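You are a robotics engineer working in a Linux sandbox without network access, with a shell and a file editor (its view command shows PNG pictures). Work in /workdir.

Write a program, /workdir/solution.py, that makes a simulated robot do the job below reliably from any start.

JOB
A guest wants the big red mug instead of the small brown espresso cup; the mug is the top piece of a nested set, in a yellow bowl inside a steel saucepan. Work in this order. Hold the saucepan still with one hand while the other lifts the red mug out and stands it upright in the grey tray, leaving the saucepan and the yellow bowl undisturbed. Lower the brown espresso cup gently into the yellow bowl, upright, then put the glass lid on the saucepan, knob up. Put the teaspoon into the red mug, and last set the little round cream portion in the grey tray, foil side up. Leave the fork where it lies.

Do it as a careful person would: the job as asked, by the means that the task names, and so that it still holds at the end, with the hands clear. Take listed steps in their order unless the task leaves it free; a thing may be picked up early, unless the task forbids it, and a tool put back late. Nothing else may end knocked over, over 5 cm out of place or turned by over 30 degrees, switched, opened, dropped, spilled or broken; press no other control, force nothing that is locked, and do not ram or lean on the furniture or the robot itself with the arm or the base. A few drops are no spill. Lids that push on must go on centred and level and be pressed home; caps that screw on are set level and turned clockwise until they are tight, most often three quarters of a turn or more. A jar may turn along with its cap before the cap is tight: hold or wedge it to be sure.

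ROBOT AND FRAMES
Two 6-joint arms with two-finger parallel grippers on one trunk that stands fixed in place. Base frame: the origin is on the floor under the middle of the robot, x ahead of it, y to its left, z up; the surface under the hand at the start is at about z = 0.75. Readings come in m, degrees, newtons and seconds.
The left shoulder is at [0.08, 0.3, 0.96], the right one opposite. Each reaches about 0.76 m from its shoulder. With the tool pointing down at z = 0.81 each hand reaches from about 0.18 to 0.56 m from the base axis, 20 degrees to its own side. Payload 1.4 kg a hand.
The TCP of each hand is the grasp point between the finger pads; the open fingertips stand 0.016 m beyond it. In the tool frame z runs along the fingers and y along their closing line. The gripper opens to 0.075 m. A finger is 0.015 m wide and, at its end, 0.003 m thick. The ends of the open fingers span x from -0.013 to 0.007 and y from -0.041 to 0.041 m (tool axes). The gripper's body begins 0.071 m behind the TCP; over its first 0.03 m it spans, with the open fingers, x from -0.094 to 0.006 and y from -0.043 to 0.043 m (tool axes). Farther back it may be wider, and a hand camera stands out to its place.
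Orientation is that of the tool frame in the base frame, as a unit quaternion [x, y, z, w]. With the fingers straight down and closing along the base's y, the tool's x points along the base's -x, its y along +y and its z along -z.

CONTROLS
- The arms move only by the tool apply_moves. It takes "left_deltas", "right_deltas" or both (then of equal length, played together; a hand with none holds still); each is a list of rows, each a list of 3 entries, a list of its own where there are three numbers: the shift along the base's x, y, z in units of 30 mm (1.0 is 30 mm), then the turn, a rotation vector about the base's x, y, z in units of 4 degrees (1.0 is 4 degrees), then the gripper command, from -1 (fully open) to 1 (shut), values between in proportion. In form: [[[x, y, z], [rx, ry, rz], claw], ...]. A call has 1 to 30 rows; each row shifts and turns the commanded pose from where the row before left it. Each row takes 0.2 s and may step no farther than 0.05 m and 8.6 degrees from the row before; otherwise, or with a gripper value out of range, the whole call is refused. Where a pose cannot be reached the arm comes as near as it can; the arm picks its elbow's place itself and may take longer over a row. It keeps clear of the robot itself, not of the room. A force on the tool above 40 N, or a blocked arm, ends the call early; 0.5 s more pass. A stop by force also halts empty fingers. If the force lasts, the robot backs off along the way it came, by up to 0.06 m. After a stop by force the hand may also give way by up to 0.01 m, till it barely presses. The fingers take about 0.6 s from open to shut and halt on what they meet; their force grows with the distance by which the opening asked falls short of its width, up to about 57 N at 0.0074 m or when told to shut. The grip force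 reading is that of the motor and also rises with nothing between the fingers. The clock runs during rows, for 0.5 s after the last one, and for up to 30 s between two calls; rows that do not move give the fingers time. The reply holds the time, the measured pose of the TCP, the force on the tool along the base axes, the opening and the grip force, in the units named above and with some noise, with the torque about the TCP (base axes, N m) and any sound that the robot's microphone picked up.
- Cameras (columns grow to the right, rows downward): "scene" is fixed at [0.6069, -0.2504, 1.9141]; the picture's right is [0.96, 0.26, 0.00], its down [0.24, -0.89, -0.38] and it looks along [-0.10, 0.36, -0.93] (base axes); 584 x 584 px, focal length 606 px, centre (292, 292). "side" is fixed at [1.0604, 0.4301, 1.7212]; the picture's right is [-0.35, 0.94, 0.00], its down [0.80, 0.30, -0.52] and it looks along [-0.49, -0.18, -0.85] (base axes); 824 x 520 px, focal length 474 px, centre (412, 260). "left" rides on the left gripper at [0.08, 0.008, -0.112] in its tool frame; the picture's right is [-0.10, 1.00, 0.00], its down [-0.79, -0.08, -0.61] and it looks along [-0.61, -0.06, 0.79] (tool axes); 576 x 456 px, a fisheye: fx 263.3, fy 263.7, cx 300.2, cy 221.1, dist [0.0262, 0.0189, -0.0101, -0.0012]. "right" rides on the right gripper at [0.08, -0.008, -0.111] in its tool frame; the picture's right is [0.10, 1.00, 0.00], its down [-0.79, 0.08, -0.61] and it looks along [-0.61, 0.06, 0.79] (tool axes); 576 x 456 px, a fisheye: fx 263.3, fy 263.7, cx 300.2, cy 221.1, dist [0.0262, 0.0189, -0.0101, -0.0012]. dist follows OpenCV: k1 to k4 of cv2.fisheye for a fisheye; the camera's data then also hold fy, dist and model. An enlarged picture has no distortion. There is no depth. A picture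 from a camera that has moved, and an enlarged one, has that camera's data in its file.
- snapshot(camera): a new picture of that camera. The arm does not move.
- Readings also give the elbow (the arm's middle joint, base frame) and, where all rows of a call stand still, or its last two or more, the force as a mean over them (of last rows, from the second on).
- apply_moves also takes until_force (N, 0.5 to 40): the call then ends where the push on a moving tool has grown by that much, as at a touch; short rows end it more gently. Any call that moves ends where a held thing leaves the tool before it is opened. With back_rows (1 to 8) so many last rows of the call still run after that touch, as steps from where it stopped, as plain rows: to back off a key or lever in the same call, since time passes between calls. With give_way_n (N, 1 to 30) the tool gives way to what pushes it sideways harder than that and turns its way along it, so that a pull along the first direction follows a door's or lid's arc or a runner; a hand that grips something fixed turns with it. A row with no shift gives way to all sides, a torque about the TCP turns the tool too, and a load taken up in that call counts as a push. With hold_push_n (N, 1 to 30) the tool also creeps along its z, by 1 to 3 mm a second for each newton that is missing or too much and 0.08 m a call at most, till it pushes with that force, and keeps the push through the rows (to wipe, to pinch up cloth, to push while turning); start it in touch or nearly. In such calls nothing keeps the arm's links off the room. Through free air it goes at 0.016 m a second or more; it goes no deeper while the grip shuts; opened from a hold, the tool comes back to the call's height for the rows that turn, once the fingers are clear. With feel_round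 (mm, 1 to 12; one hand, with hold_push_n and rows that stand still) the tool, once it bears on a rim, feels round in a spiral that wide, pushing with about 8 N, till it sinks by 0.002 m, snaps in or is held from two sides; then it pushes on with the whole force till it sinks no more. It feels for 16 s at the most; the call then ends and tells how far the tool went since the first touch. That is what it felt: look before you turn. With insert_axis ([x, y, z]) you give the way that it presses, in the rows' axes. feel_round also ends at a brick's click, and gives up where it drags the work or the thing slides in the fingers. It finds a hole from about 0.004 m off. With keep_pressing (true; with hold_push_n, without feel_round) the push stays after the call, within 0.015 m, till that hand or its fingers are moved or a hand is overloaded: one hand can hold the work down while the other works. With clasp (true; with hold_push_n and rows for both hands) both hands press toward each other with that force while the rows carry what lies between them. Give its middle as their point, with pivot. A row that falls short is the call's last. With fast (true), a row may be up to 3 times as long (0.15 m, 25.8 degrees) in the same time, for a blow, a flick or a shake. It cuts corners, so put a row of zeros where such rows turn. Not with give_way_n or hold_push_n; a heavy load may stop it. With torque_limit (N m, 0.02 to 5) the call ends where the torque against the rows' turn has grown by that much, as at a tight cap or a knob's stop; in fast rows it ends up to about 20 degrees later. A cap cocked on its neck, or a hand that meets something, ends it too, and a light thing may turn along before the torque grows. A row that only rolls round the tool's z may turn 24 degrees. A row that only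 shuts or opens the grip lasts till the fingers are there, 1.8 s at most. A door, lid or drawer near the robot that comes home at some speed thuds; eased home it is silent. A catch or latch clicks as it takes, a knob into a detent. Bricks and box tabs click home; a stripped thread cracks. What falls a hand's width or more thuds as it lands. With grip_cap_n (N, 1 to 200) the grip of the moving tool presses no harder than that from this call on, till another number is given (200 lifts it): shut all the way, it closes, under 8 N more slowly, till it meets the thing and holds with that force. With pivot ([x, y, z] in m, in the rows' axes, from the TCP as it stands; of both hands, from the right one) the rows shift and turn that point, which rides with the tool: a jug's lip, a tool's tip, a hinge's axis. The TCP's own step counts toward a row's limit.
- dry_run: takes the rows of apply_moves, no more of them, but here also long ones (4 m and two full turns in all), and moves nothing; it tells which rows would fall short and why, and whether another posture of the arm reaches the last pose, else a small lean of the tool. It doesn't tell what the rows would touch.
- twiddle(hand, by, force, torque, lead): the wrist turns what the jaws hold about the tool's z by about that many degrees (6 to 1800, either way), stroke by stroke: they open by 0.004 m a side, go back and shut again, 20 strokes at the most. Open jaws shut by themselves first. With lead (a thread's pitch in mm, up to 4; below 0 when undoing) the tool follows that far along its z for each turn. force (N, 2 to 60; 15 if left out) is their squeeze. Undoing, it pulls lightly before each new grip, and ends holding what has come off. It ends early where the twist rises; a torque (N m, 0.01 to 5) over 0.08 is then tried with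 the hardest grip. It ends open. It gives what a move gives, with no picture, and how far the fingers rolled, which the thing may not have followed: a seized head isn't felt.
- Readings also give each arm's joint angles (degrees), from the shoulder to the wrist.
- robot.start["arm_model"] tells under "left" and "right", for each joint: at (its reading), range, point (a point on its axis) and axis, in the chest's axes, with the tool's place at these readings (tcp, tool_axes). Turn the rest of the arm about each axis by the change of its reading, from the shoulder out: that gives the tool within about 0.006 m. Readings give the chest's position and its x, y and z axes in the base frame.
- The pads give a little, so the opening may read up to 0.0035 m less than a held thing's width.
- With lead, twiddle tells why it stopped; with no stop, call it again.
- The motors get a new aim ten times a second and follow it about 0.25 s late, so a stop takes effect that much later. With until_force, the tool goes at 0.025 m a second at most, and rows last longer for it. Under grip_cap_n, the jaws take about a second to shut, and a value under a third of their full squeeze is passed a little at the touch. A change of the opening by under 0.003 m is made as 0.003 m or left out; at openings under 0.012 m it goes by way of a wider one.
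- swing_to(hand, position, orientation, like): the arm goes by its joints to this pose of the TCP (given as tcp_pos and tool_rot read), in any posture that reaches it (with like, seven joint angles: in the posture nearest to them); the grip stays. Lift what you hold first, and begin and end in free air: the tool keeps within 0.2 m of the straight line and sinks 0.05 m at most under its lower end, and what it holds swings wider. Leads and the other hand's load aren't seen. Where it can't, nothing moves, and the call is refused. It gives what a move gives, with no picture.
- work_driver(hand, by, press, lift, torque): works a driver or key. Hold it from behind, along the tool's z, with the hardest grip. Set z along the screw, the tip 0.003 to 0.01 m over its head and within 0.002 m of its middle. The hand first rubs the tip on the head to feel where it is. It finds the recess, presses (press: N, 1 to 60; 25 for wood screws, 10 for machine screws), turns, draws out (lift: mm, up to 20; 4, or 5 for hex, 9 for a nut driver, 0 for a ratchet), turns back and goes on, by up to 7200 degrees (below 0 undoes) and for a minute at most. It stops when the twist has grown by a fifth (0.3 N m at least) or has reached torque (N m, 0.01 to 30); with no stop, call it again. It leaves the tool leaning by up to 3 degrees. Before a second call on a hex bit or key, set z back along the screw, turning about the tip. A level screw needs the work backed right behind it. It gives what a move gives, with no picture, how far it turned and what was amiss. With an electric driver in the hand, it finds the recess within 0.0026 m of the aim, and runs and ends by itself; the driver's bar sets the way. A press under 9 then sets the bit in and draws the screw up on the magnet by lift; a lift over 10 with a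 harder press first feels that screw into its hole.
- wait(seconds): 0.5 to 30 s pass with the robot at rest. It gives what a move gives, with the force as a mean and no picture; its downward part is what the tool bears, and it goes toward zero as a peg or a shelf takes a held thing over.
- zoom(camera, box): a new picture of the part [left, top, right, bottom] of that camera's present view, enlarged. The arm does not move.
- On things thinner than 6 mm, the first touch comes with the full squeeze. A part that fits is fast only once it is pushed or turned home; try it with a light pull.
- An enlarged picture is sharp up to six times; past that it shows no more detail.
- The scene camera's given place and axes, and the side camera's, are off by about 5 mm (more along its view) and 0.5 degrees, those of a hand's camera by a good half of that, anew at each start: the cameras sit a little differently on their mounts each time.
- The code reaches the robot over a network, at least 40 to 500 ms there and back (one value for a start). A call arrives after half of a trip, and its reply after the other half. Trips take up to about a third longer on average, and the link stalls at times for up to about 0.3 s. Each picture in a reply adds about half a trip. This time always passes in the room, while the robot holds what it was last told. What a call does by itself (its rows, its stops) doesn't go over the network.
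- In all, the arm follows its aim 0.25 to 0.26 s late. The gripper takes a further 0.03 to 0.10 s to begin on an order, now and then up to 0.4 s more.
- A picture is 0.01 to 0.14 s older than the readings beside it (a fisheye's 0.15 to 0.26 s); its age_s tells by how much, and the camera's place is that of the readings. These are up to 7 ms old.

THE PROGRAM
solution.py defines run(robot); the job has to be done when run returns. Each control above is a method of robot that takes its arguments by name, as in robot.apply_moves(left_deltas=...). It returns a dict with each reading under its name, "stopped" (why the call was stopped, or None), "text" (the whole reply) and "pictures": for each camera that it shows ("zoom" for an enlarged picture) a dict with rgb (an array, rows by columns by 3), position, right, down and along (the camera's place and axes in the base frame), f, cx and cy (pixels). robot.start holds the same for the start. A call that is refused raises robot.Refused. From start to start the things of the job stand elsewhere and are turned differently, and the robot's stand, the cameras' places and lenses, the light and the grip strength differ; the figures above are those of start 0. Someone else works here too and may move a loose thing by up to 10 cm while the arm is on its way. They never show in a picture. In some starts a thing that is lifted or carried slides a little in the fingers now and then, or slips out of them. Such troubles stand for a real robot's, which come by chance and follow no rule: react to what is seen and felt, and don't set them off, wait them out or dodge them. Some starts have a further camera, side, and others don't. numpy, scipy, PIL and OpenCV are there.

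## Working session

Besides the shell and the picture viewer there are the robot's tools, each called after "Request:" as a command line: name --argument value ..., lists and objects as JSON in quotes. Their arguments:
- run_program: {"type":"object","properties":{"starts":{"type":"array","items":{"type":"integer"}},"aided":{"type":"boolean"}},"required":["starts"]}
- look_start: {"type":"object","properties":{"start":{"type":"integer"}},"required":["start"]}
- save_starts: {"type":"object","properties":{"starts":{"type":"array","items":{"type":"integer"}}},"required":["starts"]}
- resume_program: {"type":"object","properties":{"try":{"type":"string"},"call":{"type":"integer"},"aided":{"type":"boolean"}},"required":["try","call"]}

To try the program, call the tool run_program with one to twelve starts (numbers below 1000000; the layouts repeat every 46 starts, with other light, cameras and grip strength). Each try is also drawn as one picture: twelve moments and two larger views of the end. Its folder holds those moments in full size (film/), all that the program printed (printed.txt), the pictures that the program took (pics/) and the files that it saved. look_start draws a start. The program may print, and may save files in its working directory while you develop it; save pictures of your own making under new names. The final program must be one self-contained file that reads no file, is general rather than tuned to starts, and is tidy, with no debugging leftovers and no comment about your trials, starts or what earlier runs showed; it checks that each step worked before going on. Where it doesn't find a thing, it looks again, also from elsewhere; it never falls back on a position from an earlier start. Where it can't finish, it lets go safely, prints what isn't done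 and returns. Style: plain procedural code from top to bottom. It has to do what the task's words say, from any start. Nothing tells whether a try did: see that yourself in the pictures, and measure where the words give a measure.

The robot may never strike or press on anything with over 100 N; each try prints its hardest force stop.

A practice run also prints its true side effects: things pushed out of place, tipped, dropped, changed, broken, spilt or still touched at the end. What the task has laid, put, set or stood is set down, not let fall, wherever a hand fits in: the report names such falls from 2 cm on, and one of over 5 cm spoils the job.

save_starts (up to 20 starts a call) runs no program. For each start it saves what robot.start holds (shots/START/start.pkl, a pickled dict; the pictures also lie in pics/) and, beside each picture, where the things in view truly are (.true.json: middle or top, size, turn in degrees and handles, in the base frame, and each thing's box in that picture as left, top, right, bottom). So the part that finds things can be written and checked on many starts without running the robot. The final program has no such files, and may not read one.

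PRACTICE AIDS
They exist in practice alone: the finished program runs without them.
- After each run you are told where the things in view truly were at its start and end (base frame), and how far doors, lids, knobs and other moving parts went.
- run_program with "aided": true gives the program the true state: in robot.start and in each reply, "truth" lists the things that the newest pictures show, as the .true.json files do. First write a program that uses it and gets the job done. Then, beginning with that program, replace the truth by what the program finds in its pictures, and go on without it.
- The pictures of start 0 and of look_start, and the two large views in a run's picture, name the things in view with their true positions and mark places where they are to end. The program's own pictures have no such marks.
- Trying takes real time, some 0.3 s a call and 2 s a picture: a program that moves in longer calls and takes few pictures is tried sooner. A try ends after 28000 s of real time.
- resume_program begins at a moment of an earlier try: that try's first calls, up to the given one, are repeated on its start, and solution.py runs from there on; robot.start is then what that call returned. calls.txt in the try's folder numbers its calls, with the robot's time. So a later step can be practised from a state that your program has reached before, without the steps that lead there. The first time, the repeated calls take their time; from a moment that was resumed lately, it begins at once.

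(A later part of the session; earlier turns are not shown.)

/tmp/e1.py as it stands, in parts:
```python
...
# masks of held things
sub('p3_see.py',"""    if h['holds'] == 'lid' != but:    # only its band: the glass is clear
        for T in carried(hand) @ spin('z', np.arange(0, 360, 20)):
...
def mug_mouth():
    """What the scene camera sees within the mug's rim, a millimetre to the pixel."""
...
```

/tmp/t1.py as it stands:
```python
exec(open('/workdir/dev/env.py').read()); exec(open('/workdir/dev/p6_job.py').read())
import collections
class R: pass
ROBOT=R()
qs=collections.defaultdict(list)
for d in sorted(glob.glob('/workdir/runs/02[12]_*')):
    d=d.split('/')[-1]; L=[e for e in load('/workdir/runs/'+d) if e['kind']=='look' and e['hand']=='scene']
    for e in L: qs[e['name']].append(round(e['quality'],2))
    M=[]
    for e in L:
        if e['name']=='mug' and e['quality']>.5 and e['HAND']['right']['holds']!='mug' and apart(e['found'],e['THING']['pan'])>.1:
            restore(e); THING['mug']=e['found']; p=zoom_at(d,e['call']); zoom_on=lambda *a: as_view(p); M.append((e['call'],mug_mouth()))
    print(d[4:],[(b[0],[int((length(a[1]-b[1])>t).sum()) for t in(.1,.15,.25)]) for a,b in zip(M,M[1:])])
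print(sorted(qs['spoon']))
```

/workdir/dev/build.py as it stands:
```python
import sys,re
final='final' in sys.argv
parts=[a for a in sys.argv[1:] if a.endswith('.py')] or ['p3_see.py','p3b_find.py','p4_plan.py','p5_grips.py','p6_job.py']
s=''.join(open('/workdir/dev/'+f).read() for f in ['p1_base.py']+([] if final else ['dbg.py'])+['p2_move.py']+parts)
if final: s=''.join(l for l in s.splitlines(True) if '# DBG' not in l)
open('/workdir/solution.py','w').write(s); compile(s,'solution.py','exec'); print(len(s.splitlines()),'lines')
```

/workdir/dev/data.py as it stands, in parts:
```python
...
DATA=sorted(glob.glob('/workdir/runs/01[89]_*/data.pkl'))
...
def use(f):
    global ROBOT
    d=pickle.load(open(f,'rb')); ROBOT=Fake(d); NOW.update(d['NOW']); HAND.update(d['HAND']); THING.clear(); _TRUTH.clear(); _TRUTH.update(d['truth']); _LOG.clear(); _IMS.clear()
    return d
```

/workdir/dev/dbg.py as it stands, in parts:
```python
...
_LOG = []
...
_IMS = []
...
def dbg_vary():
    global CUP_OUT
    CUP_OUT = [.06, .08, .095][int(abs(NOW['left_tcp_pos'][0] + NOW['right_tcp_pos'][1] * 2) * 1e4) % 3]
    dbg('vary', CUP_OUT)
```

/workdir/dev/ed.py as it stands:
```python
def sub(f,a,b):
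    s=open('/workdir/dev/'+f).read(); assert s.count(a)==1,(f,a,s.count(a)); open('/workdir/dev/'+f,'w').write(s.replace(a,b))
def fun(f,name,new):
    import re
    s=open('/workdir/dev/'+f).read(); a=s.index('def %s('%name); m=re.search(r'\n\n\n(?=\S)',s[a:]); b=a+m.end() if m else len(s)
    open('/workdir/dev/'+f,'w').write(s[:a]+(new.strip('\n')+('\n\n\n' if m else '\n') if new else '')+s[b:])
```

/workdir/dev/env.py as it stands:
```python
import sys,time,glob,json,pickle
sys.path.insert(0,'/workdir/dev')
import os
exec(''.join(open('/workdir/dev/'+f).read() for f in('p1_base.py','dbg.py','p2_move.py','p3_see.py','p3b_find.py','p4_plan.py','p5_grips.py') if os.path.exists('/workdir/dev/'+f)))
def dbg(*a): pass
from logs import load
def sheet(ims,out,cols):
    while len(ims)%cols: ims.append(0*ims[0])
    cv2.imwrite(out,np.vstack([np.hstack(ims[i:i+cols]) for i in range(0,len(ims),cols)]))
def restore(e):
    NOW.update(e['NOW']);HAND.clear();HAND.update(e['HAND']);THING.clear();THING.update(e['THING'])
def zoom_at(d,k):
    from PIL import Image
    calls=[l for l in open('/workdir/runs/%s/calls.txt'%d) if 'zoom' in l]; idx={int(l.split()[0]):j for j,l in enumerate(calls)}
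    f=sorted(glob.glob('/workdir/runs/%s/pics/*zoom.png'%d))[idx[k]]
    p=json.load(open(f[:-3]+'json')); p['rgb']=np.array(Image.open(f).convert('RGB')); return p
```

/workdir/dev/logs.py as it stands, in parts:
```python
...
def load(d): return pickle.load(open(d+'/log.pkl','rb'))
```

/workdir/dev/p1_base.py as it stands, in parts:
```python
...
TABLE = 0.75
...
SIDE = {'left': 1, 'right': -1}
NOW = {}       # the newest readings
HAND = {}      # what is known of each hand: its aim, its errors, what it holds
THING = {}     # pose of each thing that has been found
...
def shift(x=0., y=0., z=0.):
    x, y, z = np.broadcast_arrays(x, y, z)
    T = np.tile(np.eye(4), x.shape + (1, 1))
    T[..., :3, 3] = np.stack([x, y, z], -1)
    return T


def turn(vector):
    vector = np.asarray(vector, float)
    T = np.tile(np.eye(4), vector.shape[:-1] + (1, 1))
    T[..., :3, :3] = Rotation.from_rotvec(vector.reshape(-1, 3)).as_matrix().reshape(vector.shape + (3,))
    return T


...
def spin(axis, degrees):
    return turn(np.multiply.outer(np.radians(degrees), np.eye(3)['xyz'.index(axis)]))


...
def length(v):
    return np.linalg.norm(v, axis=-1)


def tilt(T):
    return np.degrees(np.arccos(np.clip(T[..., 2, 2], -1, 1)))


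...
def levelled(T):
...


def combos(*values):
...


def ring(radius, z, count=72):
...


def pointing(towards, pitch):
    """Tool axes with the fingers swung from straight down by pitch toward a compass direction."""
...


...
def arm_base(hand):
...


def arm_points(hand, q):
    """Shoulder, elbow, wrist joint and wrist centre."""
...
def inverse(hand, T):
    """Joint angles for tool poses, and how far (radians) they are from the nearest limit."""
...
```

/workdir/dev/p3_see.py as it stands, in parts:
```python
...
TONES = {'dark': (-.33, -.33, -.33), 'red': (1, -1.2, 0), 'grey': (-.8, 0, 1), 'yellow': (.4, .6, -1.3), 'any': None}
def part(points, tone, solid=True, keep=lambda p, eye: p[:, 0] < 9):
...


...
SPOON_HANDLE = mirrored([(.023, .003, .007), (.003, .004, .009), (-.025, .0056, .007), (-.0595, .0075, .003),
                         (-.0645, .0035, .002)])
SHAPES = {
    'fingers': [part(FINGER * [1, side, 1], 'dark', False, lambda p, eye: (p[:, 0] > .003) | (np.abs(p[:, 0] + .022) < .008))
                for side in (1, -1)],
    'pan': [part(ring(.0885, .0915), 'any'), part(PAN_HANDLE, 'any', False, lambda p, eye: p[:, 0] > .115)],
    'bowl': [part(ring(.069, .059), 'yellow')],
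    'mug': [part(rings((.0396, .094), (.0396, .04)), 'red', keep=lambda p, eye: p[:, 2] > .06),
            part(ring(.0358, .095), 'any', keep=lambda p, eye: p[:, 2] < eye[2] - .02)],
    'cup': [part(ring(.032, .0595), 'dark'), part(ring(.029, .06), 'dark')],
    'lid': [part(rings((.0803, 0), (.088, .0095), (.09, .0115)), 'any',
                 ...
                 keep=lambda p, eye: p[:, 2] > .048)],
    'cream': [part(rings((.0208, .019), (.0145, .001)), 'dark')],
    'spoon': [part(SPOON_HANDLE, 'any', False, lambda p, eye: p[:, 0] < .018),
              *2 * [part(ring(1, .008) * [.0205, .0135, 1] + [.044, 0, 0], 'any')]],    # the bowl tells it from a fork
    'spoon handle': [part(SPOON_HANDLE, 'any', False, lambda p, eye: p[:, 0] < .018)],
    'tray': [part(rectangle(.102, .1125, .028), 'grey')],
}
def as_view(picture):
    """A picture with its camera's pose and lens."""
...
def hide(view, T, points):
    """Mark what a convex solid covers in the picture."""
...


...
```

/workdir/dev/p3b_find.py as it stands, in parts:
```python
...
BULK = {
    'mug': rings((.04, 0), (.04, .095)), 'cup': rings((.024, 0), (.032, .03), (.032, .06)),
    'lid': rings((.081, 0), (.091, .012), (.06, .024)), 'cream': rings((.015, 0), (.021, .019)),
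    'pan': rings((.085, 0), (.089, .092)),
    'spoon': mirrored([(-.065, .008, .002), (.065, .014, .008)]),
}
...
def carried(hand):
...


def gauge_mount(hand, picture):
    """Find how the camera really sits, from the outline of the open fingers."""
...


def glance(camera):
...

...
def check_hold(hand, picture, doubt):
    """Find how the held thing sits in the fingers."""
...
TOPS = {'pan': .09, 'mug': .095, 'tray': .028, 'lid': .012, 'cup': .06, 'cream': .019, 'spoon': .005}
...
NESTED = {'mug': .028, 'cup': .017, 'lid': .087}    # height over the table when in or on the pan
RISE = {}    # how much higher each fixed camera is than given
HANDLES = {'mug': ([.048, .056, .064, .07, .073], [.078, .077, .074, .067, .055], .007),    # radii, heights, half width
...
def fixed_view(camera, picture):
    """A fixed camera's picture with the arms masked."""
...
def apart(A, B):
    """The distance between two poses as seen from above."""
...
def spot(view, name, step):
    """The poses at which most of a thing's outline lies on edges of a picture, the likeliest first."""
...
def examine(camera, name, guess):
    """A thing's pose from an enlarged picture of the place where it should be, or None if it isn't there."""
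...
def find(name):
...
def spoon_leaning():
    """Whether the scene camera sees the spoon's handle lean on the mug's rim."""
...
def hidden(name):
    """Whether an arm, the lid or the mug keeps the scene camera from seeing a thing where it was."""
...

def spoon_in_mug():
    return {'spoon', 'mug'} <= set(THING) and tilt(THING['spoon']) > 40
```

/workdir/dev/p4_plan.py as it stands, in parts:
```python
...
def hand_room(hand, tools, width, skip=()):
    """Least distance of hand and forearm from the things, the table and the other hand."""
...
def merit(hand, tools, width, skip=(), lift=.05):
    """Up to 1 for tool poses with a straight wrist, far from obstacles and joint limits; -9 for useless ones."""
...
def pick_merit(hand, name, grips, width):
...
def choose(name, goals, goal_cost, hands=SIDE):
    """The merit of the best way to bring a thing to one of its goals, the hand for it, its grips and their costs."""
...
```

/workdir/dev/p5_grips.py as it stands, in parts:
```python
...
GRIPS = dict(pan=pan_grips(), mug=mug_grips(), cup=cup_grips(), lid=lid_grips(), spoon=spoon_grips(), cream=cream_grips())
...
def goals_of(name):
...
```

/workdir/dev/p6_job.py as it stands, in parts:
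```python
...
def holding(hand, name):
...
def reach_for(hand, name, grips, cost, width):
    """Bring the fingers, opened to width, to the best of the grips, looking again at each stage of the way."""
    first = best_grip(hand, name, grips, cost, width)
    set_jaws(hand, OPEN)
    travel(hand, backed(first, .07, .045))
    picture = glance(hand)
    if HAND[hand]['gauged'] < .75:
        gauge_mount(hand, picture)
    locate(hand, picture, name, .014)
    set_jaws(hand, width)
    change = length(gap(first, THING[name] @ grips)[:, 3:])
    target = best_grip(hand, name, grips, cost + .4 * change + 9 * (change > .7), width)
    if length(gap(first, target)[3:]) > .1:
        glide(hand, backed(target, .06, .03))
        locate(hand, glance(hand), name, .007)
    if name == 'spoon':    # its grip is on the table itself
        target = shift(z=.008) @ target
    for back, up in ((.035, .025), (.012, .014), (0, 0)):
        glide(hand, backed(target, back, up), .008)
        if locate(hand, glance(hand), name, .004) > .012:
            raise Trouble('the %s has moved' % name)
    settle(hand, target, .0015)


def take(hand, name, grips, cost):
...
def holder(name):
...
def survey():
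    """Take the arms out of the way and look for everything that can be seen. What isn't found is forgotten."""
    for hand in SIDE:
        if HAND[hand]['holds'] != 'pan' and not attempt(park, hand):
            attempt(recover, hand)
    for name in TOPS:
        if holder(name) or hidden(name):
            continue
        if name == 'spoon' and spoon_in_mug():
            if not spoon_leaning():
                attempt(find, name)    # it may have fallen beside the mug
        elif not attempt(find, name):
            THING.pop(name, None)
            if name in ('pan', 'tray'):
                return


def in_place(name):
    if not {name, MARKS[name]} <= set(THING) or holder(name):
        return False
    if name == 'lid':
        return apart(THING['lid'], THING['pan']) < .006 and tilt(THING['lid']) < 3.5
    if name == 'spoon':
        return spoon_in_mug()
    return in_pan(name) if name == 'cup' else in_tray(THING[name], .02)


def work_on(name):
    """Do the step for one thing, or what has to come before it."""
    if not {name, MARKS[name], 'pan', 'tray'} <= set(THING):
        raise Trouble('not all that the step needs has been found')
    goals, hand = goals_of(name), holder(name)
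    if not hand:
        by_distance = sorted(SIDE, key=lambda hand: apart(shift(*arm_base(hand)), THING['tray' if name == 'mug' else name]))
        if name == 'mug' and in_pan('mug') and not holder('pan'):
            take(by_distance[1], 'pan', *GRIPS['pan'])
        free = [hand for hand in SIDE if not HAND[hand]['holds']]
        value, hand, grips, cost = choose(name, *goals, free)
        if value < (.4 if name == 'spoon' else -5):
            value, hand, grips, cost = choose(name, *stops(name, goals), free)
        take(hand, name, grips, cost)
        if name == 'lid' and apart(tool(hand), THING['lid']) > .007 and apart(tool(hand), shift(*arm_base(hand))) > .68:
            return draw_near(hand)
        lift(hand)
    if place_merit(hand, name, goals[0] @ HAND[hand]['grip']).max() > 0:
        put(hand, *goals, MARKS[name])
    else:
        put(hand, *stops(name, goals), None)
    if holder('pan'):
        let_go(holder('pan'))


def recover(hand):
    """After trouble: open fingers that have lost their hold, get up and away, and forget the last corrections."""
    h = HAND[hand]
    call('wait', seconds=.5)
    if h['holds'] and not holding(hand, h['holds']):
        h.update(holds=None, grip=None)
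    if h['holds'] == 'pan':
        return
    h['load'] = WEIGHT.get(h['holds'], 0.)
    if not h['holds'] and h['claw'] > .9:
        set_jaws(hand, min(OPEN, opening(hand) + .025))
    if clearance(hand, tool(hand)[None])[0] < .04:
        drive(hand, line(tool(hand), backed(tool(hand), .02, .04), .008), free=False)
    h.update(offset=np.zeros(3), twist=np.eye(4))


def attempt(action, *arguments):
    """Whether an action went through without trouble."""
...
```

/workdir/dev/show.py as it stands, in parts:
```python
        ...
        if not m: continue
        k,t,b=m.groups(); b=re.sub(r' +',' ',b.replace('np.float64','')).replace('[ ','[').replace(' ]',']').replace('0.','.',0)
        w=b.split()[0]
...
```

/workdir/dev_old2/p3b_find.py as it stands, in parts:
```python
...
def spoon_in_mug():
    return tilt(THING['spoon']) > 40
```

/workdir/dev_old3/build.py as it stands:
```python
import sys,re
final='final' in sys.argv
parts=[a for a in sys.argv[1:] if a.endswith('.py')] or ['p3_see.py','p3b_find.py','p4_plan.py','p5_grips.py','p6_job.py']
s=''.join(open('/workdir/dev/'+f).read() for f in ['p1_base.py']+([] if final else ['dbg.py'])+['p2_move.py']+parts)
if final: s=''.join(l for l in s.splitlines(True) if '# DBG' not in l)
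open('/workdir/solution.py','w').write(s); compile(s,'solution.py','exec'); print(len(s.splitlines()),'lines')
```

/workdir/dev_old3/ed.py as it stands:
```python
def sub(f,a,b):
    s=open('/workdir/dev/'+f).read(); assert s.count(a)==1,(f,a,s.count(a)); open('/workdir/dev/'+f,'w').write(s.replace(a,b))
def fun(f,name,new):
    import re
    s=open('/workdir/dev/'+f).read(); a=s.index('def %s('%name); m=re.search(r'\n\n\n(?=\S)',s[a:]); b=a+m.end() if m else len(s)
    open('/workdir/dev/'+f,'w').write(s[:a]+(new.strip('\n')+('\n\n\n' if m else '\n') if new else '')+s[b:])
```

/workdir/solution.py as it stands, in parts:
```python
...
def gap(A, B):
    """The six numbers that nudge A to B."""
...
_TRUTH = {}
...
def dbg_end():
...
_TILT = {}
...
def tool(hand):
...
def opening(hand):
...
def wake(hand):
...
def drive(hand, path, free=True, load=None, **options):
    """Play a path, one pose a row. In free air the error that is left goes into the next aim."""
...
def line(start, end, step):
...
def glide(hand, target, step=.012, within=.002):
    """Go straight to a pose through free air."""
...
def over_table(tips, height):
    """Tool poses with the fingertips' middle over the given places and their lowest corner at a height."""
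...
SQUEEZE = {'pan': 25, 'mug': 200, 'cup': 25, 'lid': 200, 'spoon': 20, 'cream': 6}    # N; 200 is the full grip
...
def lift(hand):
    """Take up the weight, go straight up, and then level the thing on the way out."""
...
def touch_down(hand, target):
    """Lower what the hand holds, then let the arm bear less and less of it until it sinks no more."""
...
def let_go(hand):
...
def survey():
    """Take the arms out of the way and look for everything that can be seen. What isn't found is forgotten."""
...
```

```bash
cd /workdir; sed -i "s/'p3_see.py'/'p3b_find.py'/" /tmp/e1.py; python3 /tmp/e1.py 2>&1 | tail -1 | cut -c1-300; python3 /tmp/t1.py 2>&1 | sed 's/np.float64//g; s/[()]//g; s/, /,/g' | cut -c1-900
```

```text
start10 [118,[59,5,0],160,[54,3,0],190,[61,2,0],218,[43,2,0],255,[67,2,0],291,[61,3,0]]
start19 [128,[292,72,3],173,[153,13,0],212,[191,15,0],239,[166,11,0],281,[2564,2074,1585],313,[134,14,0],347,[152,14,0],394,[650,322,139]]
start25 [129,[276,156,24],161,[0,0,0],195,[0,0,0],228,[0,0,0],262,[0,0,0]]
start5 [135,[58,24,0],185,[0,0,0],203,[0,0,0],241,[6,0,0],292,[50,8,0],304,[72,21,0]]
start10 [130,[119,22,0],176,[58,6,0],189,[71,5,0],235,[86,14,5],279,[68,2,0],289,[48,2,0]]
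start22 [138,[113,28,0],160,[0,0,0],207,[2,0,0],239,[0,0,0],268,[0,0,0],298,[0,0,0],341,[0,0,0]]
start25 [131,[332,219,78],158,[0,0,0],167,[0,0,0],176,[0,0,0],185,[0,0,0]]
start28 []
start33 [155,[34,4,0],187,[0,0,0],229,[0,0,0],268,[0,0,0],313,[2037,1416,939],390,[0,0,0],462,[83,23,4]]
start36 []
start4 [127,[85,1,0],168,[92,10,0],209,[94,5,0],256,[2542,2079,1631],297,[93,10,1]]
start42 [134,[144,67,2],177,[0,0,0],224,[2564,2156,1478],265,[0,0,0],309,[0,0,0],353,[0,0,0]]
[0.05,0.06,0.06,0.07,0.09,0.09,0.1,0.1,0.11,0.12,0.13,0.13,0.15,0.15,0.15,0.16,0.18,0.18,0.18,0.19,0.19,0.19,0.19,0.19,0.19,0.2,0.2,0.2,0.2,0.2,0.2,0.2,0.2,0.21,0.21,0.21,0.22,0.23,0.26,0.26,0.26,0.26,0.26,0.26,0.26,0.26,0.27,0.29,0.29,0.29,0.29,0.29,0.29,0.29,0.3,0.3,0.3,0.31,0.31,0.31,0.32,0.33,0.33,0.34,0.35,0.35,0.35,0.35,0.36,0.36,0.36,0.36,0.37,0.37,0.37,0.37,0.38,0.38,0.38,0.38,0.38,0.38,0.39,0.39,0.42,0.42,0.42,0.42,0.43,0.43,0.43,0.43,0.43,0.44,0.44,0.44,0.44,0.45,0.45,0.45,0.46,0.47,0.48,0.48,0.48,0.49,0.49,0.49,0.5,0.5,0.51,0.51,0.54,0.55,0.57,0.57,0.63,0.7,0.72,0.73,0.75,0.76,0.76,0.76,0.76,0.76,0.76,0.77,0.77,0.77,0.77,0.77,0.77,0.78,0.78,0.78,0.78,0.78,0.79,0.79,0.79,0.79,0.79,0.79,0.8,0.8,0.8,0.8,0.8,0.81,0.82,0.83,0.83,0.84,0.84,0.84,0.84,0.84,0.85,0.85,0.85,0.85,0.85,0.85,0.85,0.85,0.85,0.86,0.86,0.86,0.86,0.86,0.86,0.86,0.86,0.87,0.87,0.87,0.87,0.87,0.87,0.88,0.89,0.89,
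```

```bash
cd /workdir; cat > /tmp/e2.py <<'E'
exec(open('/workdir/dev/ed.py').read())
fun('p3b_find.py','changed_area','')
fun('p3b_find.py','spoon_in_mug','''
def spoon_in_mug():
    """Whether the spoon was let go on end, and a good part of the mug's mouth looks different since."""
    if not {'spoon', 'mug'} <= set(THING) or tilt(THING['spoon']) < 40:
        return False
    changed = (length(mug_mouth() - EMPTY['mouth']) > .15).mean()
    dbg('mouth', '%.2f' % changed)  # DBG
    return changed > .11
''')
sub('p3b_find.py',"RISE = {} ","EMPTY = {}    # how the mug looks before the spoon goes in\nRISE = {} ")
sub('p6_job.py',"""        if holder(name) or hidden(name):
            continue
        if name == 'spoon' and spoon_in_mug():
            if not spoon_leaning():
                attempt(find, name)    # it may have fallen beside the mug
        elif not attempt(find, name):
""","""        if holder(name) or hidden(name) or name == 'spoon' and spoon_in_mug():
            continue
        if not attempt(find, name):
""")
sub('p6_job.py',"        return spoon_in_mug()\n","        return tilt(THING['spoon']) > 40\n")
sub('p6_job.py',"    goals, hand = goals_of(name), holder(name)\n","""    if name == 'spoon':
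        EMPTY['mouth'] = mug_mouth()
    goals, hand = goals_of(name), holder(name)
""")
sub('p6_job.py',"            take(by_distance[1], 'pan', *GRIPS['pan'])\n","            take(by_distance[1], 'pan', *GRIPS['pan'])\n            find('mug')    # it settles when the pan is touched\n")
sub('p6_job.py',"""    if h['holds'] and not holding(hand, h['holds']):
        h.update""","""    if h['holds'] and not holding(hand, h['holds']):
        THING[h['holds']] = carried(hand)
        h.update""")
E
python3 /tmp/e2.py; cat > /tmp/t2.py <<'E'
exec(open('/workdir/dev/env.py').read()); exec(open('/workdir/dev/p6_job.py').read())
class R: pass
ROBOT=R(); RISE['scene']=0
ims=[]
for d in ['022_start28','022_start36','022_start33','022_start4','022_start42']:
    L=[e for e in load('/workdir/runs/'+d) if e['kind']=='look' and e['hand']=='scene']; o=d[9:]; last=None
    for e in L:
        if e['name'] in('mug','cup') and apart(e['guess'],e['THING']['pan'])<.06 and 'lid' in e['THING'] and apart(e['THING']['lid'],e['THING']['pan'])>.05 or e['name']=='mug' and e['call']<12:
            t=e['truth'].get(e['name'])
            if t is None or (last is not None and np.abs(t-last).max()<.002): continue
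            last=t
            restore(e); p=zoom_at(d,e['call'])
            def zoom_on(*a):
                v=as_view(p); v['T'][2,3]+=0; return v
            RISE.clear(); r=examine('scene',e['name'],e['guess']); g=_LOG[-1]; ims.append(_IMS[-1])
            o+=' | %s q%.2f>%.2f'%(e['name'],e['quality'],g['quality'])
            if r is not None: o+=' foot%s lean%s'%(np.round((r-THING['pan'])[:2,3]*1e3),np.round(np.degrees(r[:2,2])))
    print(o)
sheet([cv2.resize(i,(200,200)) for i in ims[:18]],'/tmp/a.jpg',6)
E
python3 /tmp/t2.py 2>&1 | tail -8; grep -h truth runs/022_start{28,36}/dbg.txt | cut -c1-150
```

```text
28 | mug q0.65>0.92 foot[-0. -3.] lean[-7. -0.] | mug q0.56>0.88 foot[ 0. -2.] lean[-7.  8.] | mug q0.47>0.86 foot[ 1. -1.] lean[-7. 13.] | mug q0.44>0.89 foot[ 1. -0.] lean[-8. 16.] | mug q0.39>0.89 foot[ 2. -0.] lean[-8. 17.] | mug q0.33>0.87 foot[3. 0.] lean[-8. 20.]
36 | mug q0.74>0.93 foot[-0.  4.] lean[-6.  0.] | mug q0.21>1.00 foot[19.  8.] lean[ 7. 14.]
33 | mug q0.92>0.95 foot[1. 0.] lean[-6.  1.] | mug q0.86>0.97 foot[1. 4.] lean[-7.  8.] | cup q0.53>0.60 foot[-15.  15.] lean[-5.  5.]
4 | mug q0.90>0.94 foot[-2. -0.] lean[-6.  1.] | cup q0.54>0.54 foot[-16.  12.] lean[-0. -1.]
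42 | mug q0.89>0.92 foot[-2. -3.] lean[-6.  2.] | cup q0.63>0.65 foot[-13.   6.] lean[-1.  0.]
[67 109s] truth  | mug [0.546 0.14  0.774] y-173 t11 | bowl [0.545 0.133 0.754] y-172 t14
[91 158s] truth  | mug [0.548 0.146 0.773] y-171 t16 | bowl [0.546 0.135 0.754] y-171 t17
[158 209s] truth  | mug [0.548 0.153 0.77 ] y-167 t23 | bowl [0.548 0.135 0.753] y-169 t22
[70 128s] truth  | mug [0.577 0.145 0.768] y177 t14 | bowl [0.555 0.132 0.753] y173 t22
```

View /tmp/a.jpg

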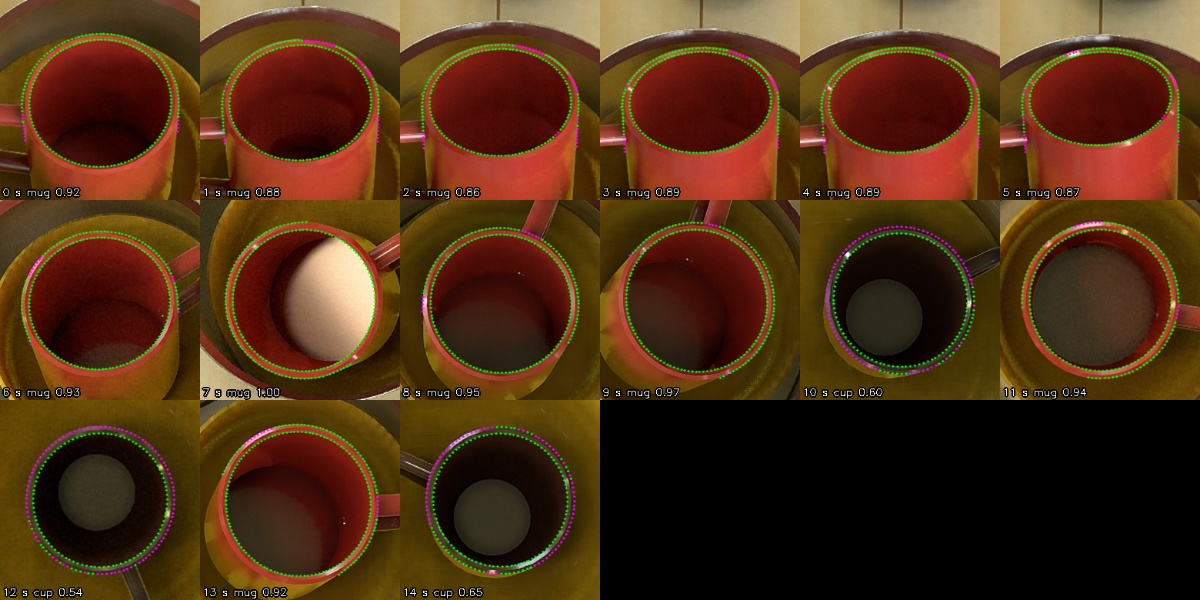

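```bash
cd /workdir; cat > /tmp/t3.py <<'E'
exec(open('/workdir/dev/env.py').read()); exec(open('/workdir/dev/p6_job.py').read())
class R: pass
ROBOT=R(); RISE['scene']=0
TONES['brown']=(.2,-.6,-.6); TONES['b2']=(-.1,-.45,-.45)
name=sys.argv[1]
V={'cup':[('dark','dark'),('any','dark')],'cream':[('dark',),('any',),('brown',),('b2',)]}[name]
S=SHAPES[name]
for d in sorted(glob.glob('/workdir/runs/02[12]_*')):
    d=d.split('/')[-1]; o=d[4:]; seen=set()
    for e in load('/workdir/runs/'+d):
        if e['kind']=='look' and e['hand']=='scene' and e['name']==name and name in e['truth'] and apart(e['guess'],e['truth'][name])<.025:
            key=tuple(np.round(e['truth'][name][:2,3]*30))
            if key in seen: continue
            seen.add(key); restore(e); p=zoom_at(d,e['call']); zoom_on=lambda *a: as_view(p); o+=' |'
            for v in V:
                SHAPES[name]=[(a[0],t,a[2],a[3]) for a,t in zip(S,v)]
                examine('scene',name,e['guess']); o+=' %d'%(100*_LOG[-1]['quality'])
    print(o,end=';')
print()
E
(python3 /tmp/t3.py cup > /tmp/o1 2>&1 &  python3 /tmp/t3.py cream > /tmp/o2 2>&1; wait); cat /tmp/o1 /tmp/o2
cat > /tmp/t4.py <<'E'
exec(open('/workdir/dev/env.py').read()); exec(open('/workdir/dev/data.py').read()); exec(open('/workdir/dev/p6_job.py').read())
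def lean(T,x,y,fx=0,fy=0): return shift(fx,fy,0)@shift(*THING['pan'][:2,3],TABLE+.028)@turn(np.radians([-y,x,0]))@spin('z',180)
def trial(o):
    g,c=GRIPS['pan']; v=pick_merit('left','pan',g,.05)-c; k=v.argmax(); T=THING['pan']@g[k]
    al,pi,asd=combos([.225, .21, .195], np.arange(-10, 41, 5), [-24, -12, 0, 12, 24])
    o+=' pan %.1f (%.3f,%d,%d)'%(v[k],al[k],pi[k],asd[k])
    HAND['left'].update(holds='pan',offset=np.zeros(3),twist=np.eye(4)); NOW['left_tcp_pos']=T[:3,3]; NOW['left_tool_rot']=Rotation.from_matrix(T[:3,:3]).as_quat(); NOW['left_gripper_width']=.022
    for args in ((-7,8),(-8,20),(7,14,.019,.008)):
        THING['mug']=lean(0,*args); v,h,g,c=choose('mug',*goals_of('mug'),['right']); o+=' %.1f'%v
    print(o.replace('0.','.'),end='; ',flush=True)
for d in ['022_start28','022_start33','022_start36']:
    e=[e for e in load('/workdir/runs/'+d) if e['kind']=='look' and e['name']=='pan' and e['hand']=='left'][0]; restore(e); trial(d[9:])
for f in DATA[::2]:
    d=use(f); RISE.clear()
    for n in TOPS: THING[n]=levelled(d['truth'][n])
    trial('%d'%(int(f.split('start')[1][:3])%46))
E
python3 /tmp/t4.py
```

```text
start10 | 90 93 | 64 92;start19 | 93 95 | 64 96;start25 | 98 99 | 67 97;start5 | 97 98 | 62 97;start10 | 90 93 | 69 97;start22 | 90 96 | 63 97;start25 | 98 99 | 70 98;start28 | 93 95;start33 | 94 96 | 54 95;start36 | 98 98;start4 | 97 97 | 54 98;start42 | 95 97 | 64 96;
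start10 | 95 96 95 95;start19 | 84 97 90 87 | 70 93 82 75;start25 | 74 96 92 80;start5 | 95 95 96 96;start10 | 95 96 95 95;start22 | 80 92 84 83;start25 | 74 96 92 80;start28 | 82 92 82 83;start33 | 96 95 96 96 | 79 90 82 80 | 27 97 78 50;start36 | 77 90 82 80;start4 | 65 95 75 67 | 50 87 65 53;start42 | 81 95 88 82;
28 pan .7 (.225,15,0) .2 -.7 -.9; 33 pan .6 (.225,10,0) 1.2 .5 .2; 36 pan .7 (.195,40,0) .7 .1 -.7; 0 pan .7 (.195,40,0) 1.3 .7 -.2; 2 pan .9 (.225,40,0) .5 -.2 -8.7; 4 pan .7 (.195,40,0) 1.1 .5 -.4; 6 pan .7 (.195,40,0) 1.1 .5 -.4; 8 pan .6 (.225,10,0) .9 .0 -.4; 10 pan .7 (.195,40,0) .8 .1 -.7; 12 pan .6 (.225,10,0) 1.1 .2 -.3; 19 pan .8 (.195,40,0) .6 -.7 -8.4; 22 pan .7 (.195,40,0) .7 .1 -.8; 28 pan .7 (.195,40,0) .3 -.3 -1.0; 33 pan .6 (.225,10,0) 1.2 .3 .0; 39 pan .7 (.195,40,0) 1.1 .3 -.5; 
```

```bash
cd /workdir; cat > /tmp/t5.py <<'E'
exec(open('/tmp/t4.py').read().split('def trial')[0])
ar,si,pit=combos(np.arange(40, 321, 10), [90, -90], np.arange(30, 73, 3))
d=use(DATA[10]); RISE.clear()
for n in TOPS: THING[n]=levelled(d['truth'][n])
THING.pop('cream'); THING['mug']=lean(0,-7,8)
for pg in [None,(.195,40,0),(.195,40,12),(.195,40,-12),(.225,10,0),(.225,10,12),(.225,10,-12),(.225,10,24)]:
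    HAND['left']['holds']=None; o=str(pg)
    if pg:
        T=THING['pan']@shift(pg[0],0,.087)@spin('x',pg[2])@pointing(180,pg[1])
        o+=' y%.2f m%.2f'%(arm_points('left',inverse('left',T)[0])[3,1],merit('left',T[None],.05,[('pan',1)],.035)[0])+str(np.degrees(inverse('left',T)[0]).round())
        HAND['left'].update(holds='pan',offset=np.zeros(3),twist=np.eye(4)); NOW['left_tcp_pos']=T[:3,3]; NOW['left_tool_rot']=Rotation.from_matrix(T[:3,:3]).as_quat(); NOW['left_gripper_width']=.022
    v,h,g,c=choose('mug',*goals_of('mug'),['right']); b=g[(pick_merit(h,'mug',g,.03)-c).argmax()]; k=np.abs(GRIPS['mug'][0]-b).sum((1,2)).argmin()
    T=THING['mug']@b
    print(o,'-> %.2f'%v,ar[k],si[k],pit[k],'room %.3f'%hand_room('right',T[None],.03,[('mug',0)])[0],np.degrees(inverse('right',T)[0]).round())
E
python3 /tmp/t5.py
```

```text
None -> 0.87 120 90 51 room 0.028 [44. 57. 46. 25. 17.  0.]
(0.195, 40, 0) y0.13 m0.89[-37.   6. 125.  15. -23. -30.] -> 0.76 130 90 48 room 0.017 [42. 61. 36. 35.  9. -7.]
(0.195, 40, 12) y0.16 m0.93[-32.   3. 132.   5. -12. -32.] -> 0.77 130 90 51 room 0.018 [42. 58. 43. 27.  8. -7.]
(0.195, 40, -12) y0.10 m0.84[-42.  12. 118.  24. -33. -30.] -> 0.76 130 90 48 room 0.017 [42. 61. 36. 35.  9. -7.]
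(0.225, 10, 0) y0.13 m0.98[-31.  18. 103.  51.  -5. -31.] -> 0.35 150 90 54 room 0.010 [ 38.  62.  34.  33. -11. -22.]
(0.225, 10, 12) y0.17 m0.98[-26.  14. 110.  42.   6. -28.] -> 0.70 140 90 51 room 0.016 [ 40.  61.  37.  32.  -1. -14.]
(0.225, 10, -12) y0.09 m0.95[-36.  24.  96.  60. -16. -35.] -> -0.10 160 90 57 room 0.005 [ 36.  67.  26.  38. -21. -29.]
(0.225, 10, 24) y0.20 m0.95[-20.  12. 116.  34.  19. -25.] -> 0.78 130 90 51 room 0.019 [42. 58. 43. 27.  8. -7.]
```

```bash
cd /workdir; cat > /tmp/e3.py <<'E'
exec(open('/workdir/dev/ed.py').read())
sub('p3_see.py',"[part(ring(.032, .0595), 'dark'), part(ring(.029, .06), 'dark')]","[part(ring(.029, .06), 'dark'), part(ring(.032, .0595), 'any')]")
sub('p3_see.py',"(.0145, .001)), 'dark')]","(.0145, .001)), 'any')]")
sub('p3_see.py',"""    'spoon handle': [part(SPOON_HANDLE, 'any', False, lambda p, eye: p[:, 0] < .018)],\n""","")
sub('p5_grips.py',"np.abs(aside) / 150","(aside / 45) ** 2")
sub('p6_job.py',"""            take(by_distance[1], 'pan', *GRIPS['pan'])
            find('mug')    # it settles when the pan is touched
""","""            hold_pan()
""")
sub('p6_job.py',"""        by_distance = sorted(SIDE, key=lambda hand: apart(shift(*arm_base(hand)), THING['tray' if name == 'mug' else name]))
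""","")
sub('p6_job.py',"def work_on(name):",'''def hold_pan():
    """Take the pan's handle with the hand that is farther from the tray, and keep that wrist to its own side."""
    hand = max(SIDE, key=lambda hand: apart(shift(*arm_base(hand)), THING['tray']))
    grips, cost = GRIPS['pan']
    wrists = THING['pan'] @ grips @ shift(z=-.17)
    take(hand, 'pan', grips, cost - 4 * SIDE[hand] * wrists[:, 1, 3])
    find('mug')    # it settles when the pan is touched


def work_on(name):''')
E
python3 /tmp/e3.py; cat > /tmp/t6.py <<'E'
exec(open('/workdir/dev/env.py').read()); exec(open('/workdir/dev/data.py').read()); exec(open('/workdir/dev/p6_job.py').read())
for f in DATA[int(sys.argv[1])::3]:
    d=use(f); RISE.clear(); o='%d:'%(int(f.split('start')[1][:3])%46)
    for n in TOPS:
        _LOG.clear()
        try: find(n); e=apart(THING[n],d['truth'][n])*1e3
        except Trouble: e=-1
        if n in('cup','cream') or len(_LOG)>2 or not 0<e<22: o+=' %s %s e%.0f'%(n,','.join('%.0f'%(100*x['quality']) for x in _LOG),e)
    # false positives
    for n in('cup','cream'):
        v=fixed_view('scene',glance('scene')); hide(v,THING[n],BULK[n]*1.3); _LOG.clear(); keep=THING.pop(n)
        for g in spot(v,n,.002): examine('scene',n,g)
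        THING[n]=keep; o+=' F%.0f'%(100*max(x['quality'] for x in _LOG))
    print(o,end='; ',flush=True)
E
nproc; for k in 0 1 2; do python3 /tmp/t6.py $k > /tmp/o$k 2>&1 & done; wait; cat /tmp/o0 /tmp/o1 /tmp/o2
```

```text
2
0: cup 97 e7 cream 33,25,84 e8 F33 F33; 3: cup 95 e7 cream 97 e9 F23 F36; 6: cup 98 e2 cream 96 e3 F24 F42; 9: cup 96 e8 cream 92 e7 F29 F30; 12: cup 91 e2 cream 24,88 e4 F17 F34; 20: cup 91 e4 cream 93 e2 F19 F33; 28: cup 96 e17 cream 94 e16 F27 F37; 36: cup 90 e13 cream 93 e12 F21 F28; 1: cup 97 e8 cream 96 e13 F20 F26; 4: cup 97 e2 cream 85 e7 F25 F41; 7: cup 93 e10 cream 96 e7 F23 F37; 10: cup 94 e19 cream 97 e14 F24 F36; 17: cup 96 e11 cream 94 e10 F23 F30; 22: cup 98 e4 cream 94 e3 F25 F22; 32: tray 82 e23 cup 95 e18 cream 96 e21 F29 F33; 39: cup 98 e14 cream 90 e13 F28 F31; 2: cup 99 e10 cream 94 e10 F27 F40; 5: cup 89 e11 cream 93 e15 F21 F31; 8: cup 88 e9 cream 94 e9 F18 F35; 11: cup 92 e5 cream 95 e8 F29 F44; 19: cup 87 e0 cream 93 e4 F21 F25; 25: cup 91 e21 cream 95 e19 F27 F35; 33: cup 88 e9 cream 95 e13 F21 F33; 43: cup 92 e13 cream 95 e9 F27 F27; 
```

```bash
cd /workdir; cat > /tmp/e4.py <<'E'
exec(open('/workdir/dev/ed.py').read())
sub('p3b_find.py',"quality < {'tray': .65, 'spoon': .65}.get(name, .5)","quality < (.5 if name in ('pan', 'mug', 'lid') else .65)")
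E
python3 /tmp/e4.py; cat > dev/x_spoon.py <<'E'


def one(x, force):
    towards, pitch = combos([0, 180], np.arange(-45, 46, 5))
    grips, cost = over_table(shift(x) @ pointing(towards, pitch), 0.), np.abs(pitch) / 100 + .5 * (towards == 0)
    SQUEEZE['spoon'] = force
    hand = 'left' if THING['spoon'][1, 3] > 0 else 'right'
    take(hand, 'spoon', grips, cost)
    start = tool(hand); w = opening(hand); t0 = _TRUTH['spoon'].copy()
    print('x', x, 'F', force, 'w %.1f' % (w * 1e3), 'f', NOW[hand + '_grasp_force'], end=' ')
    g0 = HAND[hand]['grip']
    lift(hand)
    up = shift(z=.04) @ tool(hand)
    drive(hand, np.concatenate([line(tool(hand), up, .02), line(up, up @ spin('y', 35), .02), line(up @ spin('y', 35), up, .02)]))
    ok = check_hold(hand, glance(hand), .005)
    print('held', ok, np.round(gap(g0, HAND[hand]['grip'])[:3] * 1e3), np.round(np.degrees(gap(g0, HAND[hand]['grip'])[3:])), 'tilt', _TILT['spoon'], 'w %.1f' % (opening(hand) * 1e3))
    goal = levelled(THING['spoon'])
    glide(hand, shift(z=.012) @ goal @ HAND[hand]['grip'], .01)
    touch_down(hand, goal @ HAND[hand]['grip'])
    let_go(hand)
    THING['spoon'] = goal


def run(robot):
    global ROBOT
    ROBOT = robot
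    NOW.update(robot.start)
    for hand in SIDE:
        wake(hand)
        gauge_mount(hand, robot.start['pictures'][hand])
    survey()
    for x, force in [(-.03, 20), (-.015, 200), (-.03, 200), (-.015, 20)] * 2:
        if not attempt(one, x, force):
            for hand in SIDE:
                attempt(recover, hand)
                attempt(empty, hand)
            attempt(find, 'spoon')
        dbg_end()
E
python3 dev/build.py; cat dev/x_spoon.py >> solution.py
```

```text
1456 lines
```

Request:
run_program --starts '[22,42,4,1]' --aided true

```text
start 22: the program ran to its end; ended at 434 s after 251 calls; force stops 0; side effects: none; picture: runs/023_start22/film.png
truly, at the start (base frame, m): saucepan middle [0.467, 0.13, 0.799], turned 180.0 degrees; red mug middle [0.526, 0.13, 0.823], turned -180.0 degrees; spoon tray middle [0.459, -0.259, 0.764], turned -20.0 degrees; yellow bowl middle [0.544, 0.13, 0.785], turned -180.0 degrees; espresso cup middle [0.4, 0.385, 0.78], turned 30.0 degrees; saucepan lid middle [0.605, 0.365, 0.779], turned 4.0 degrees; teaspoon middle [0.245, 0.345, 0.755], turned -69.0 degrees; cream portion middle [0.298, 0.0, 0.759], turned -16.0 degrees; fork middle [0.75, -0.15, 0.756], turned -180.0 degrees
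truly, at the end (base frame, m): saucepan middle [0.467, 0.13, 0.799], turned 180.0 degrees; red mug middle [0.526, 0.13, 0.823], turned -180.0 degrees; spoon tray middle [0.459, -0.259, 0.764], turned -20.0 degrees; yellow bowl middle [0.544, 0.13, 0.785], turned -180.0 degrees; espresso cup middle [0.4, 0.385, 0.78], turned 30.0 degrees; saucepan lid middle [0.605, 0.365, 0.779], turned 4.0 degrees; teaspoon middle [0.254, 0.347, 0.755], turned -63.0 degrees; cream portion middle [0.298, 0.0, 0.759], turned -16.0 degrees
x -0.03 F 20 w 12.7 f 16.5 Trouble: stopped in row 5 (left hand): the held thing left the tool; the commanded pose is now the measured one
x -0.015 F 200 w 10.3 f 50.4 held True [-1. -1.  4.] [ 1. -8.  1.] tilt 0 w 10.3
x -0.03 F 200 w 12.4 f 50.0 held True [-3. -3.  4.] [-0. -9.  1.] tilt 1 w 12.4
x -0.015 F 20 w 10.8 f 17.2 held True [-2. -3.  6.] [-0. -8.  2.] tilt 0 w 10.5
x -0.03 F 20 w 12.7 f 17.1 held True [-2. -6. -0.] [  0. -11.   2.] tilt 0 w 12.7
x -0.015 F 200 w 10.0 f 50.3 held True [-1. -6.  2.] [ 0. -9.  2.] tilt 0 w 9.7
x -0.03 F 200 w 12.4 f 50.6 held True [-3. -7.  6.] [ 1. -8.  2.] tilt 1 w 12.4
x -0.015 F 20 w 10.8 f 21.2 held True [-1. -5.  6.] [-0. -7.  3.] tilt 0 w 10.5

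start 42: the program ran to its end; ended at 373 s after 243 calls; force stops 0; side effects: none; picture: runs/023_start42/film.png
truly, at the start (base frame, m): saucepan middle [0.467, 0.13, 0.799], turned 180.0 degrees; red mug middle [0.526, 0.13, 0.823], turned -180.0 degrees; spoon tray middle [0.441, -0.269, 0.764], turned 120.0 degrees; yellow bowl middle [0.544, 0.13, 0.785], turned -180.0 degrees; espresso cup middle [0.572, 0.427, 0.78], turned -18.0 degrees; saucepan lid middle [0.8, 0.371, 0.779], turned -137.0 degrees; teaspoon middle [0.368, 0.399, 0.755], turned -50.0 degrees; cream portion middle [0.249, 0.053, 0.759], turned -60.0 degrees; fork middle [0.75, -0.15, 0.756], turned -180.0 degrees
truly, at the end (base frame, m): saucepan middle [0.467, 0.13, 0.799], turned 180.0 degrees; red mug middle [0.526, 0.13, 0.823], turned -180.0 degrees; spoon tray middle [0.441, -0.269, 0.764], turned 120.0 degrees; yellow bowl middle [0.544, 0.13, 0.785], turned -180.0 degrees; espresso cup middle [0.572, 0.427, 0.78], turned -18.0 degrees; saucepan lid middle [0.8, 0.371, 0.779], turned -137.0 degrees; teaspoon middle [0.371, 0.401, 0.755], turned -50.0 degrees; cream portion middle [0.249, 0.053, 0.759], turned -60.0 degrees
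x -0.03 F 20 w 12.3 f 18.8 held True [-0. -2. -1.] [-1.  1.  2.] tilt 0 w 12.3
x -0.015 F 200 w 9.9 f 51.0 held True [-1.  3. -0.] [ 3.  3. -1.] tilt 0 w 9.9
x -0.03 F 200 w 11.7 f 51.4 held True [-0.  4. -0.] [ 0.  1. -2.] tilt 1 w 11.9
x -0.015 F 20 w 10.8 f 22.8 held True [-0.  6. -1.] [ 1.  1. -3.] tilt 1 w 10.3
x -0.03 F 20 w 12.5 f 16.4 held True [-1.  4. -0.] [ 2.  1. -3.] tilt 1 w 12.5
x -0.015 F 200 w 10.1 f 51.5 held True [-1.  9. -1.] [ 1.  1. -1.] tilt 0 w 10.1
x -0.03 F 200 w 11.9 f 51.0 held True [1. 8. 0.] [ 1.  0. -1.] tilt 0 w 11.9
x -0.015 F 20 w 10.6 f 20.2 held True [ 0.  7. -0.] [ 3.  1. -3.] tilt 0 w 10.3

start 4: the program ran to its end; ended at 440 s after 260 calls; force stops 0; side effects: none; picture: runs/023_start4/film.png
truly, at the start (base frame, m): saucepan middle [0.467, 0.13, 0.799], turned 180.0 degrees; red mug middle [0.526, 0.13, 0.823], turned -180.0 degrees; spoon tray middle [0.452, -0.192, 0.764], turned 179.0 degrees; yellow bowl middle [0.544, 0.13, 0.785], turned -180.0 degrees; espresso cup middle [0.448, 0.407, 0.78], turned 77.0 degrees; saucepan lid middle [0.77, 0.343, 0.779], turned -19.0 degrees; teaspoon middle [0.413, 0.272, 0.755], turned 4.0 degrees; cream portion middle [0.244, -0.006, 0.759], turned 66.0 degrees; fork middle [0.75, -0.15, 0.756], turned -180.0 degrees
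truly, at the end (base frame, m): saucepan middle [0.467, 0.13, 0.799], turned 180.0 degrees; red mug middle [0.526, 0.13, 0.823], turned -180.0 degrees; spoon tray middle [0.452, -0.192, 0.764], turned 179.0 degrees; yellow bowl middle [0.544, 0.13, 0.785], turned -180.0 degrees; espresso cup middle [0.448, 0.407, 0.78], turned 77.0 degrees; saucepan lid middle [0.77, 0.343, 0.779], turned -19.0 degrees; teaspoon middle [0.403, 0.275, 0.755], turned 4.0 degrees; cream portion middle [0.244, -0.006, 0.759], turned 66.0 degrees
x -0.03 F 20 w 12.4 f 20.3 held True [-2. -1.  7.] [3. 1. 0.] tilt 1 w 12.4
x -0.015 F 200 w 10.0 f 59.0 held True [0. 1. 0.] [1. 0. 1.] tilt 0 w 10.0
Trouble: the left hand does not get where it is sent
x -0.015 F 20 w 10.5 f 24.1 held True [-2. -1. 10.] [1. 6. 1.] tilt 0 w 10.4
x -0.03 F 20 w 12.6 f 18.3 held True [0. 5. 0.] [ 1.  0. -3.] tilt 1 w 12.6
x -0.015 F 200 w 10.2 f 58.6 held True [-0.  1. -0.] [ 2. -0. -1.] tilt 1 w 10.2
Trouble: the left hand does not get where it is sent
x -0.015 F 20 w 10.5 f 21.8 held True [-2.  2.  9.] [ 1.  5. -1.] tilt 0 w 10.5

start 1: the program ran to its end; ended at 376 s after 245 calls; force stops 0; side effects: none; picture: runs/023_start1/film.png
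truly, at the start (base frame, m): saucepan middle [0.517, 0.18, 0.799], turned 180.0 degrees; red mug middle [0.576, 0.18, 0.823], turned -180.0 degrees; spoon tray middle [0.465, -0.161, 0.764], turned 52.0 degrees; yellow bowl middle [0.594, 0.18, 0.785], turned -180.0 degrees; espresso cup middle [0.501, 0.39, 0.78], turned 77.0 degrees; saucepan lid middle [0.77, 0.391, 0.779], turned 178.0 degrees; teaspoon middle [0.304, 0.36, 0.755], turned -103.0 degrees; cream portion middle [0.465, 0.051, 0.759], turned 158.0 degrees; fork middle [0.8, -0.1, 0.756], turned -180.0 degrees
truly, at the end (base frame, m): saucepan middle [0.517, 0.18, 0.799], turned 180.0 degrees; red mug middle [0.576, 0.18, 0.823], turned -180.0 degrees; spoon tray middle [0.465, -0.161, 0.764], turned 52.0 degrees; yellow bowl middle [0.594, 0.18, 0.785], turned -180.0 degrees; espresso cup middle [0.501, 0.39, 0.78], turned 77.0 degrees; saucepan lid middle [0.77, 0.391, 0.779], turned 178.0 degrees; teaspoon middle [0.3, 0.359, 0.755], turned -101.0 degrees; cream portion middle [0.465, 0.051, 0.759], turned 158.0 degrees
x -0.03 F 20 w 12.8 f 16.7 held True [ 2. -4. -1.] [2. 2. 3.] tilt 0 w 12.8
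x -0.015 F 200 w 9.9 f 52.0 held True [-1.  4. -2.] [ 0.  2. -2.] tilt 1 w 9.9
x -0.03 F 200 w 11.5 f 52.3 held True [-0.  6.  0.] [ 0.  2. -2.] tilt 1 w 11.5
x -0.015 F 20 w 10.9 f 18.4 held True [-1.  7. -1.] [ 2.  2. -2.] tilt 1 w 10.9
x -0.03 F 20 w 12.2 f 18.2 held True [-1.  7. -0.] [-0.  2. -1.] tilt 0 w 12.2
x -0.015 F 200 w 9.9 f 52.3 held True [-0.  7. -1.] [ 3.  2. -1.] tilt 0 w 9.9
x -0.03 F 200 w 12.2 f 51.9 held True [-1.  5. -0.] [-0.  2. -2.] tilt 0 w 12.2
x -0.015 F 20 w 10.6 f 20.3 held True [-1.  5. -2.] [ 2.  2. -2.] tilt 1 w 10.6
```

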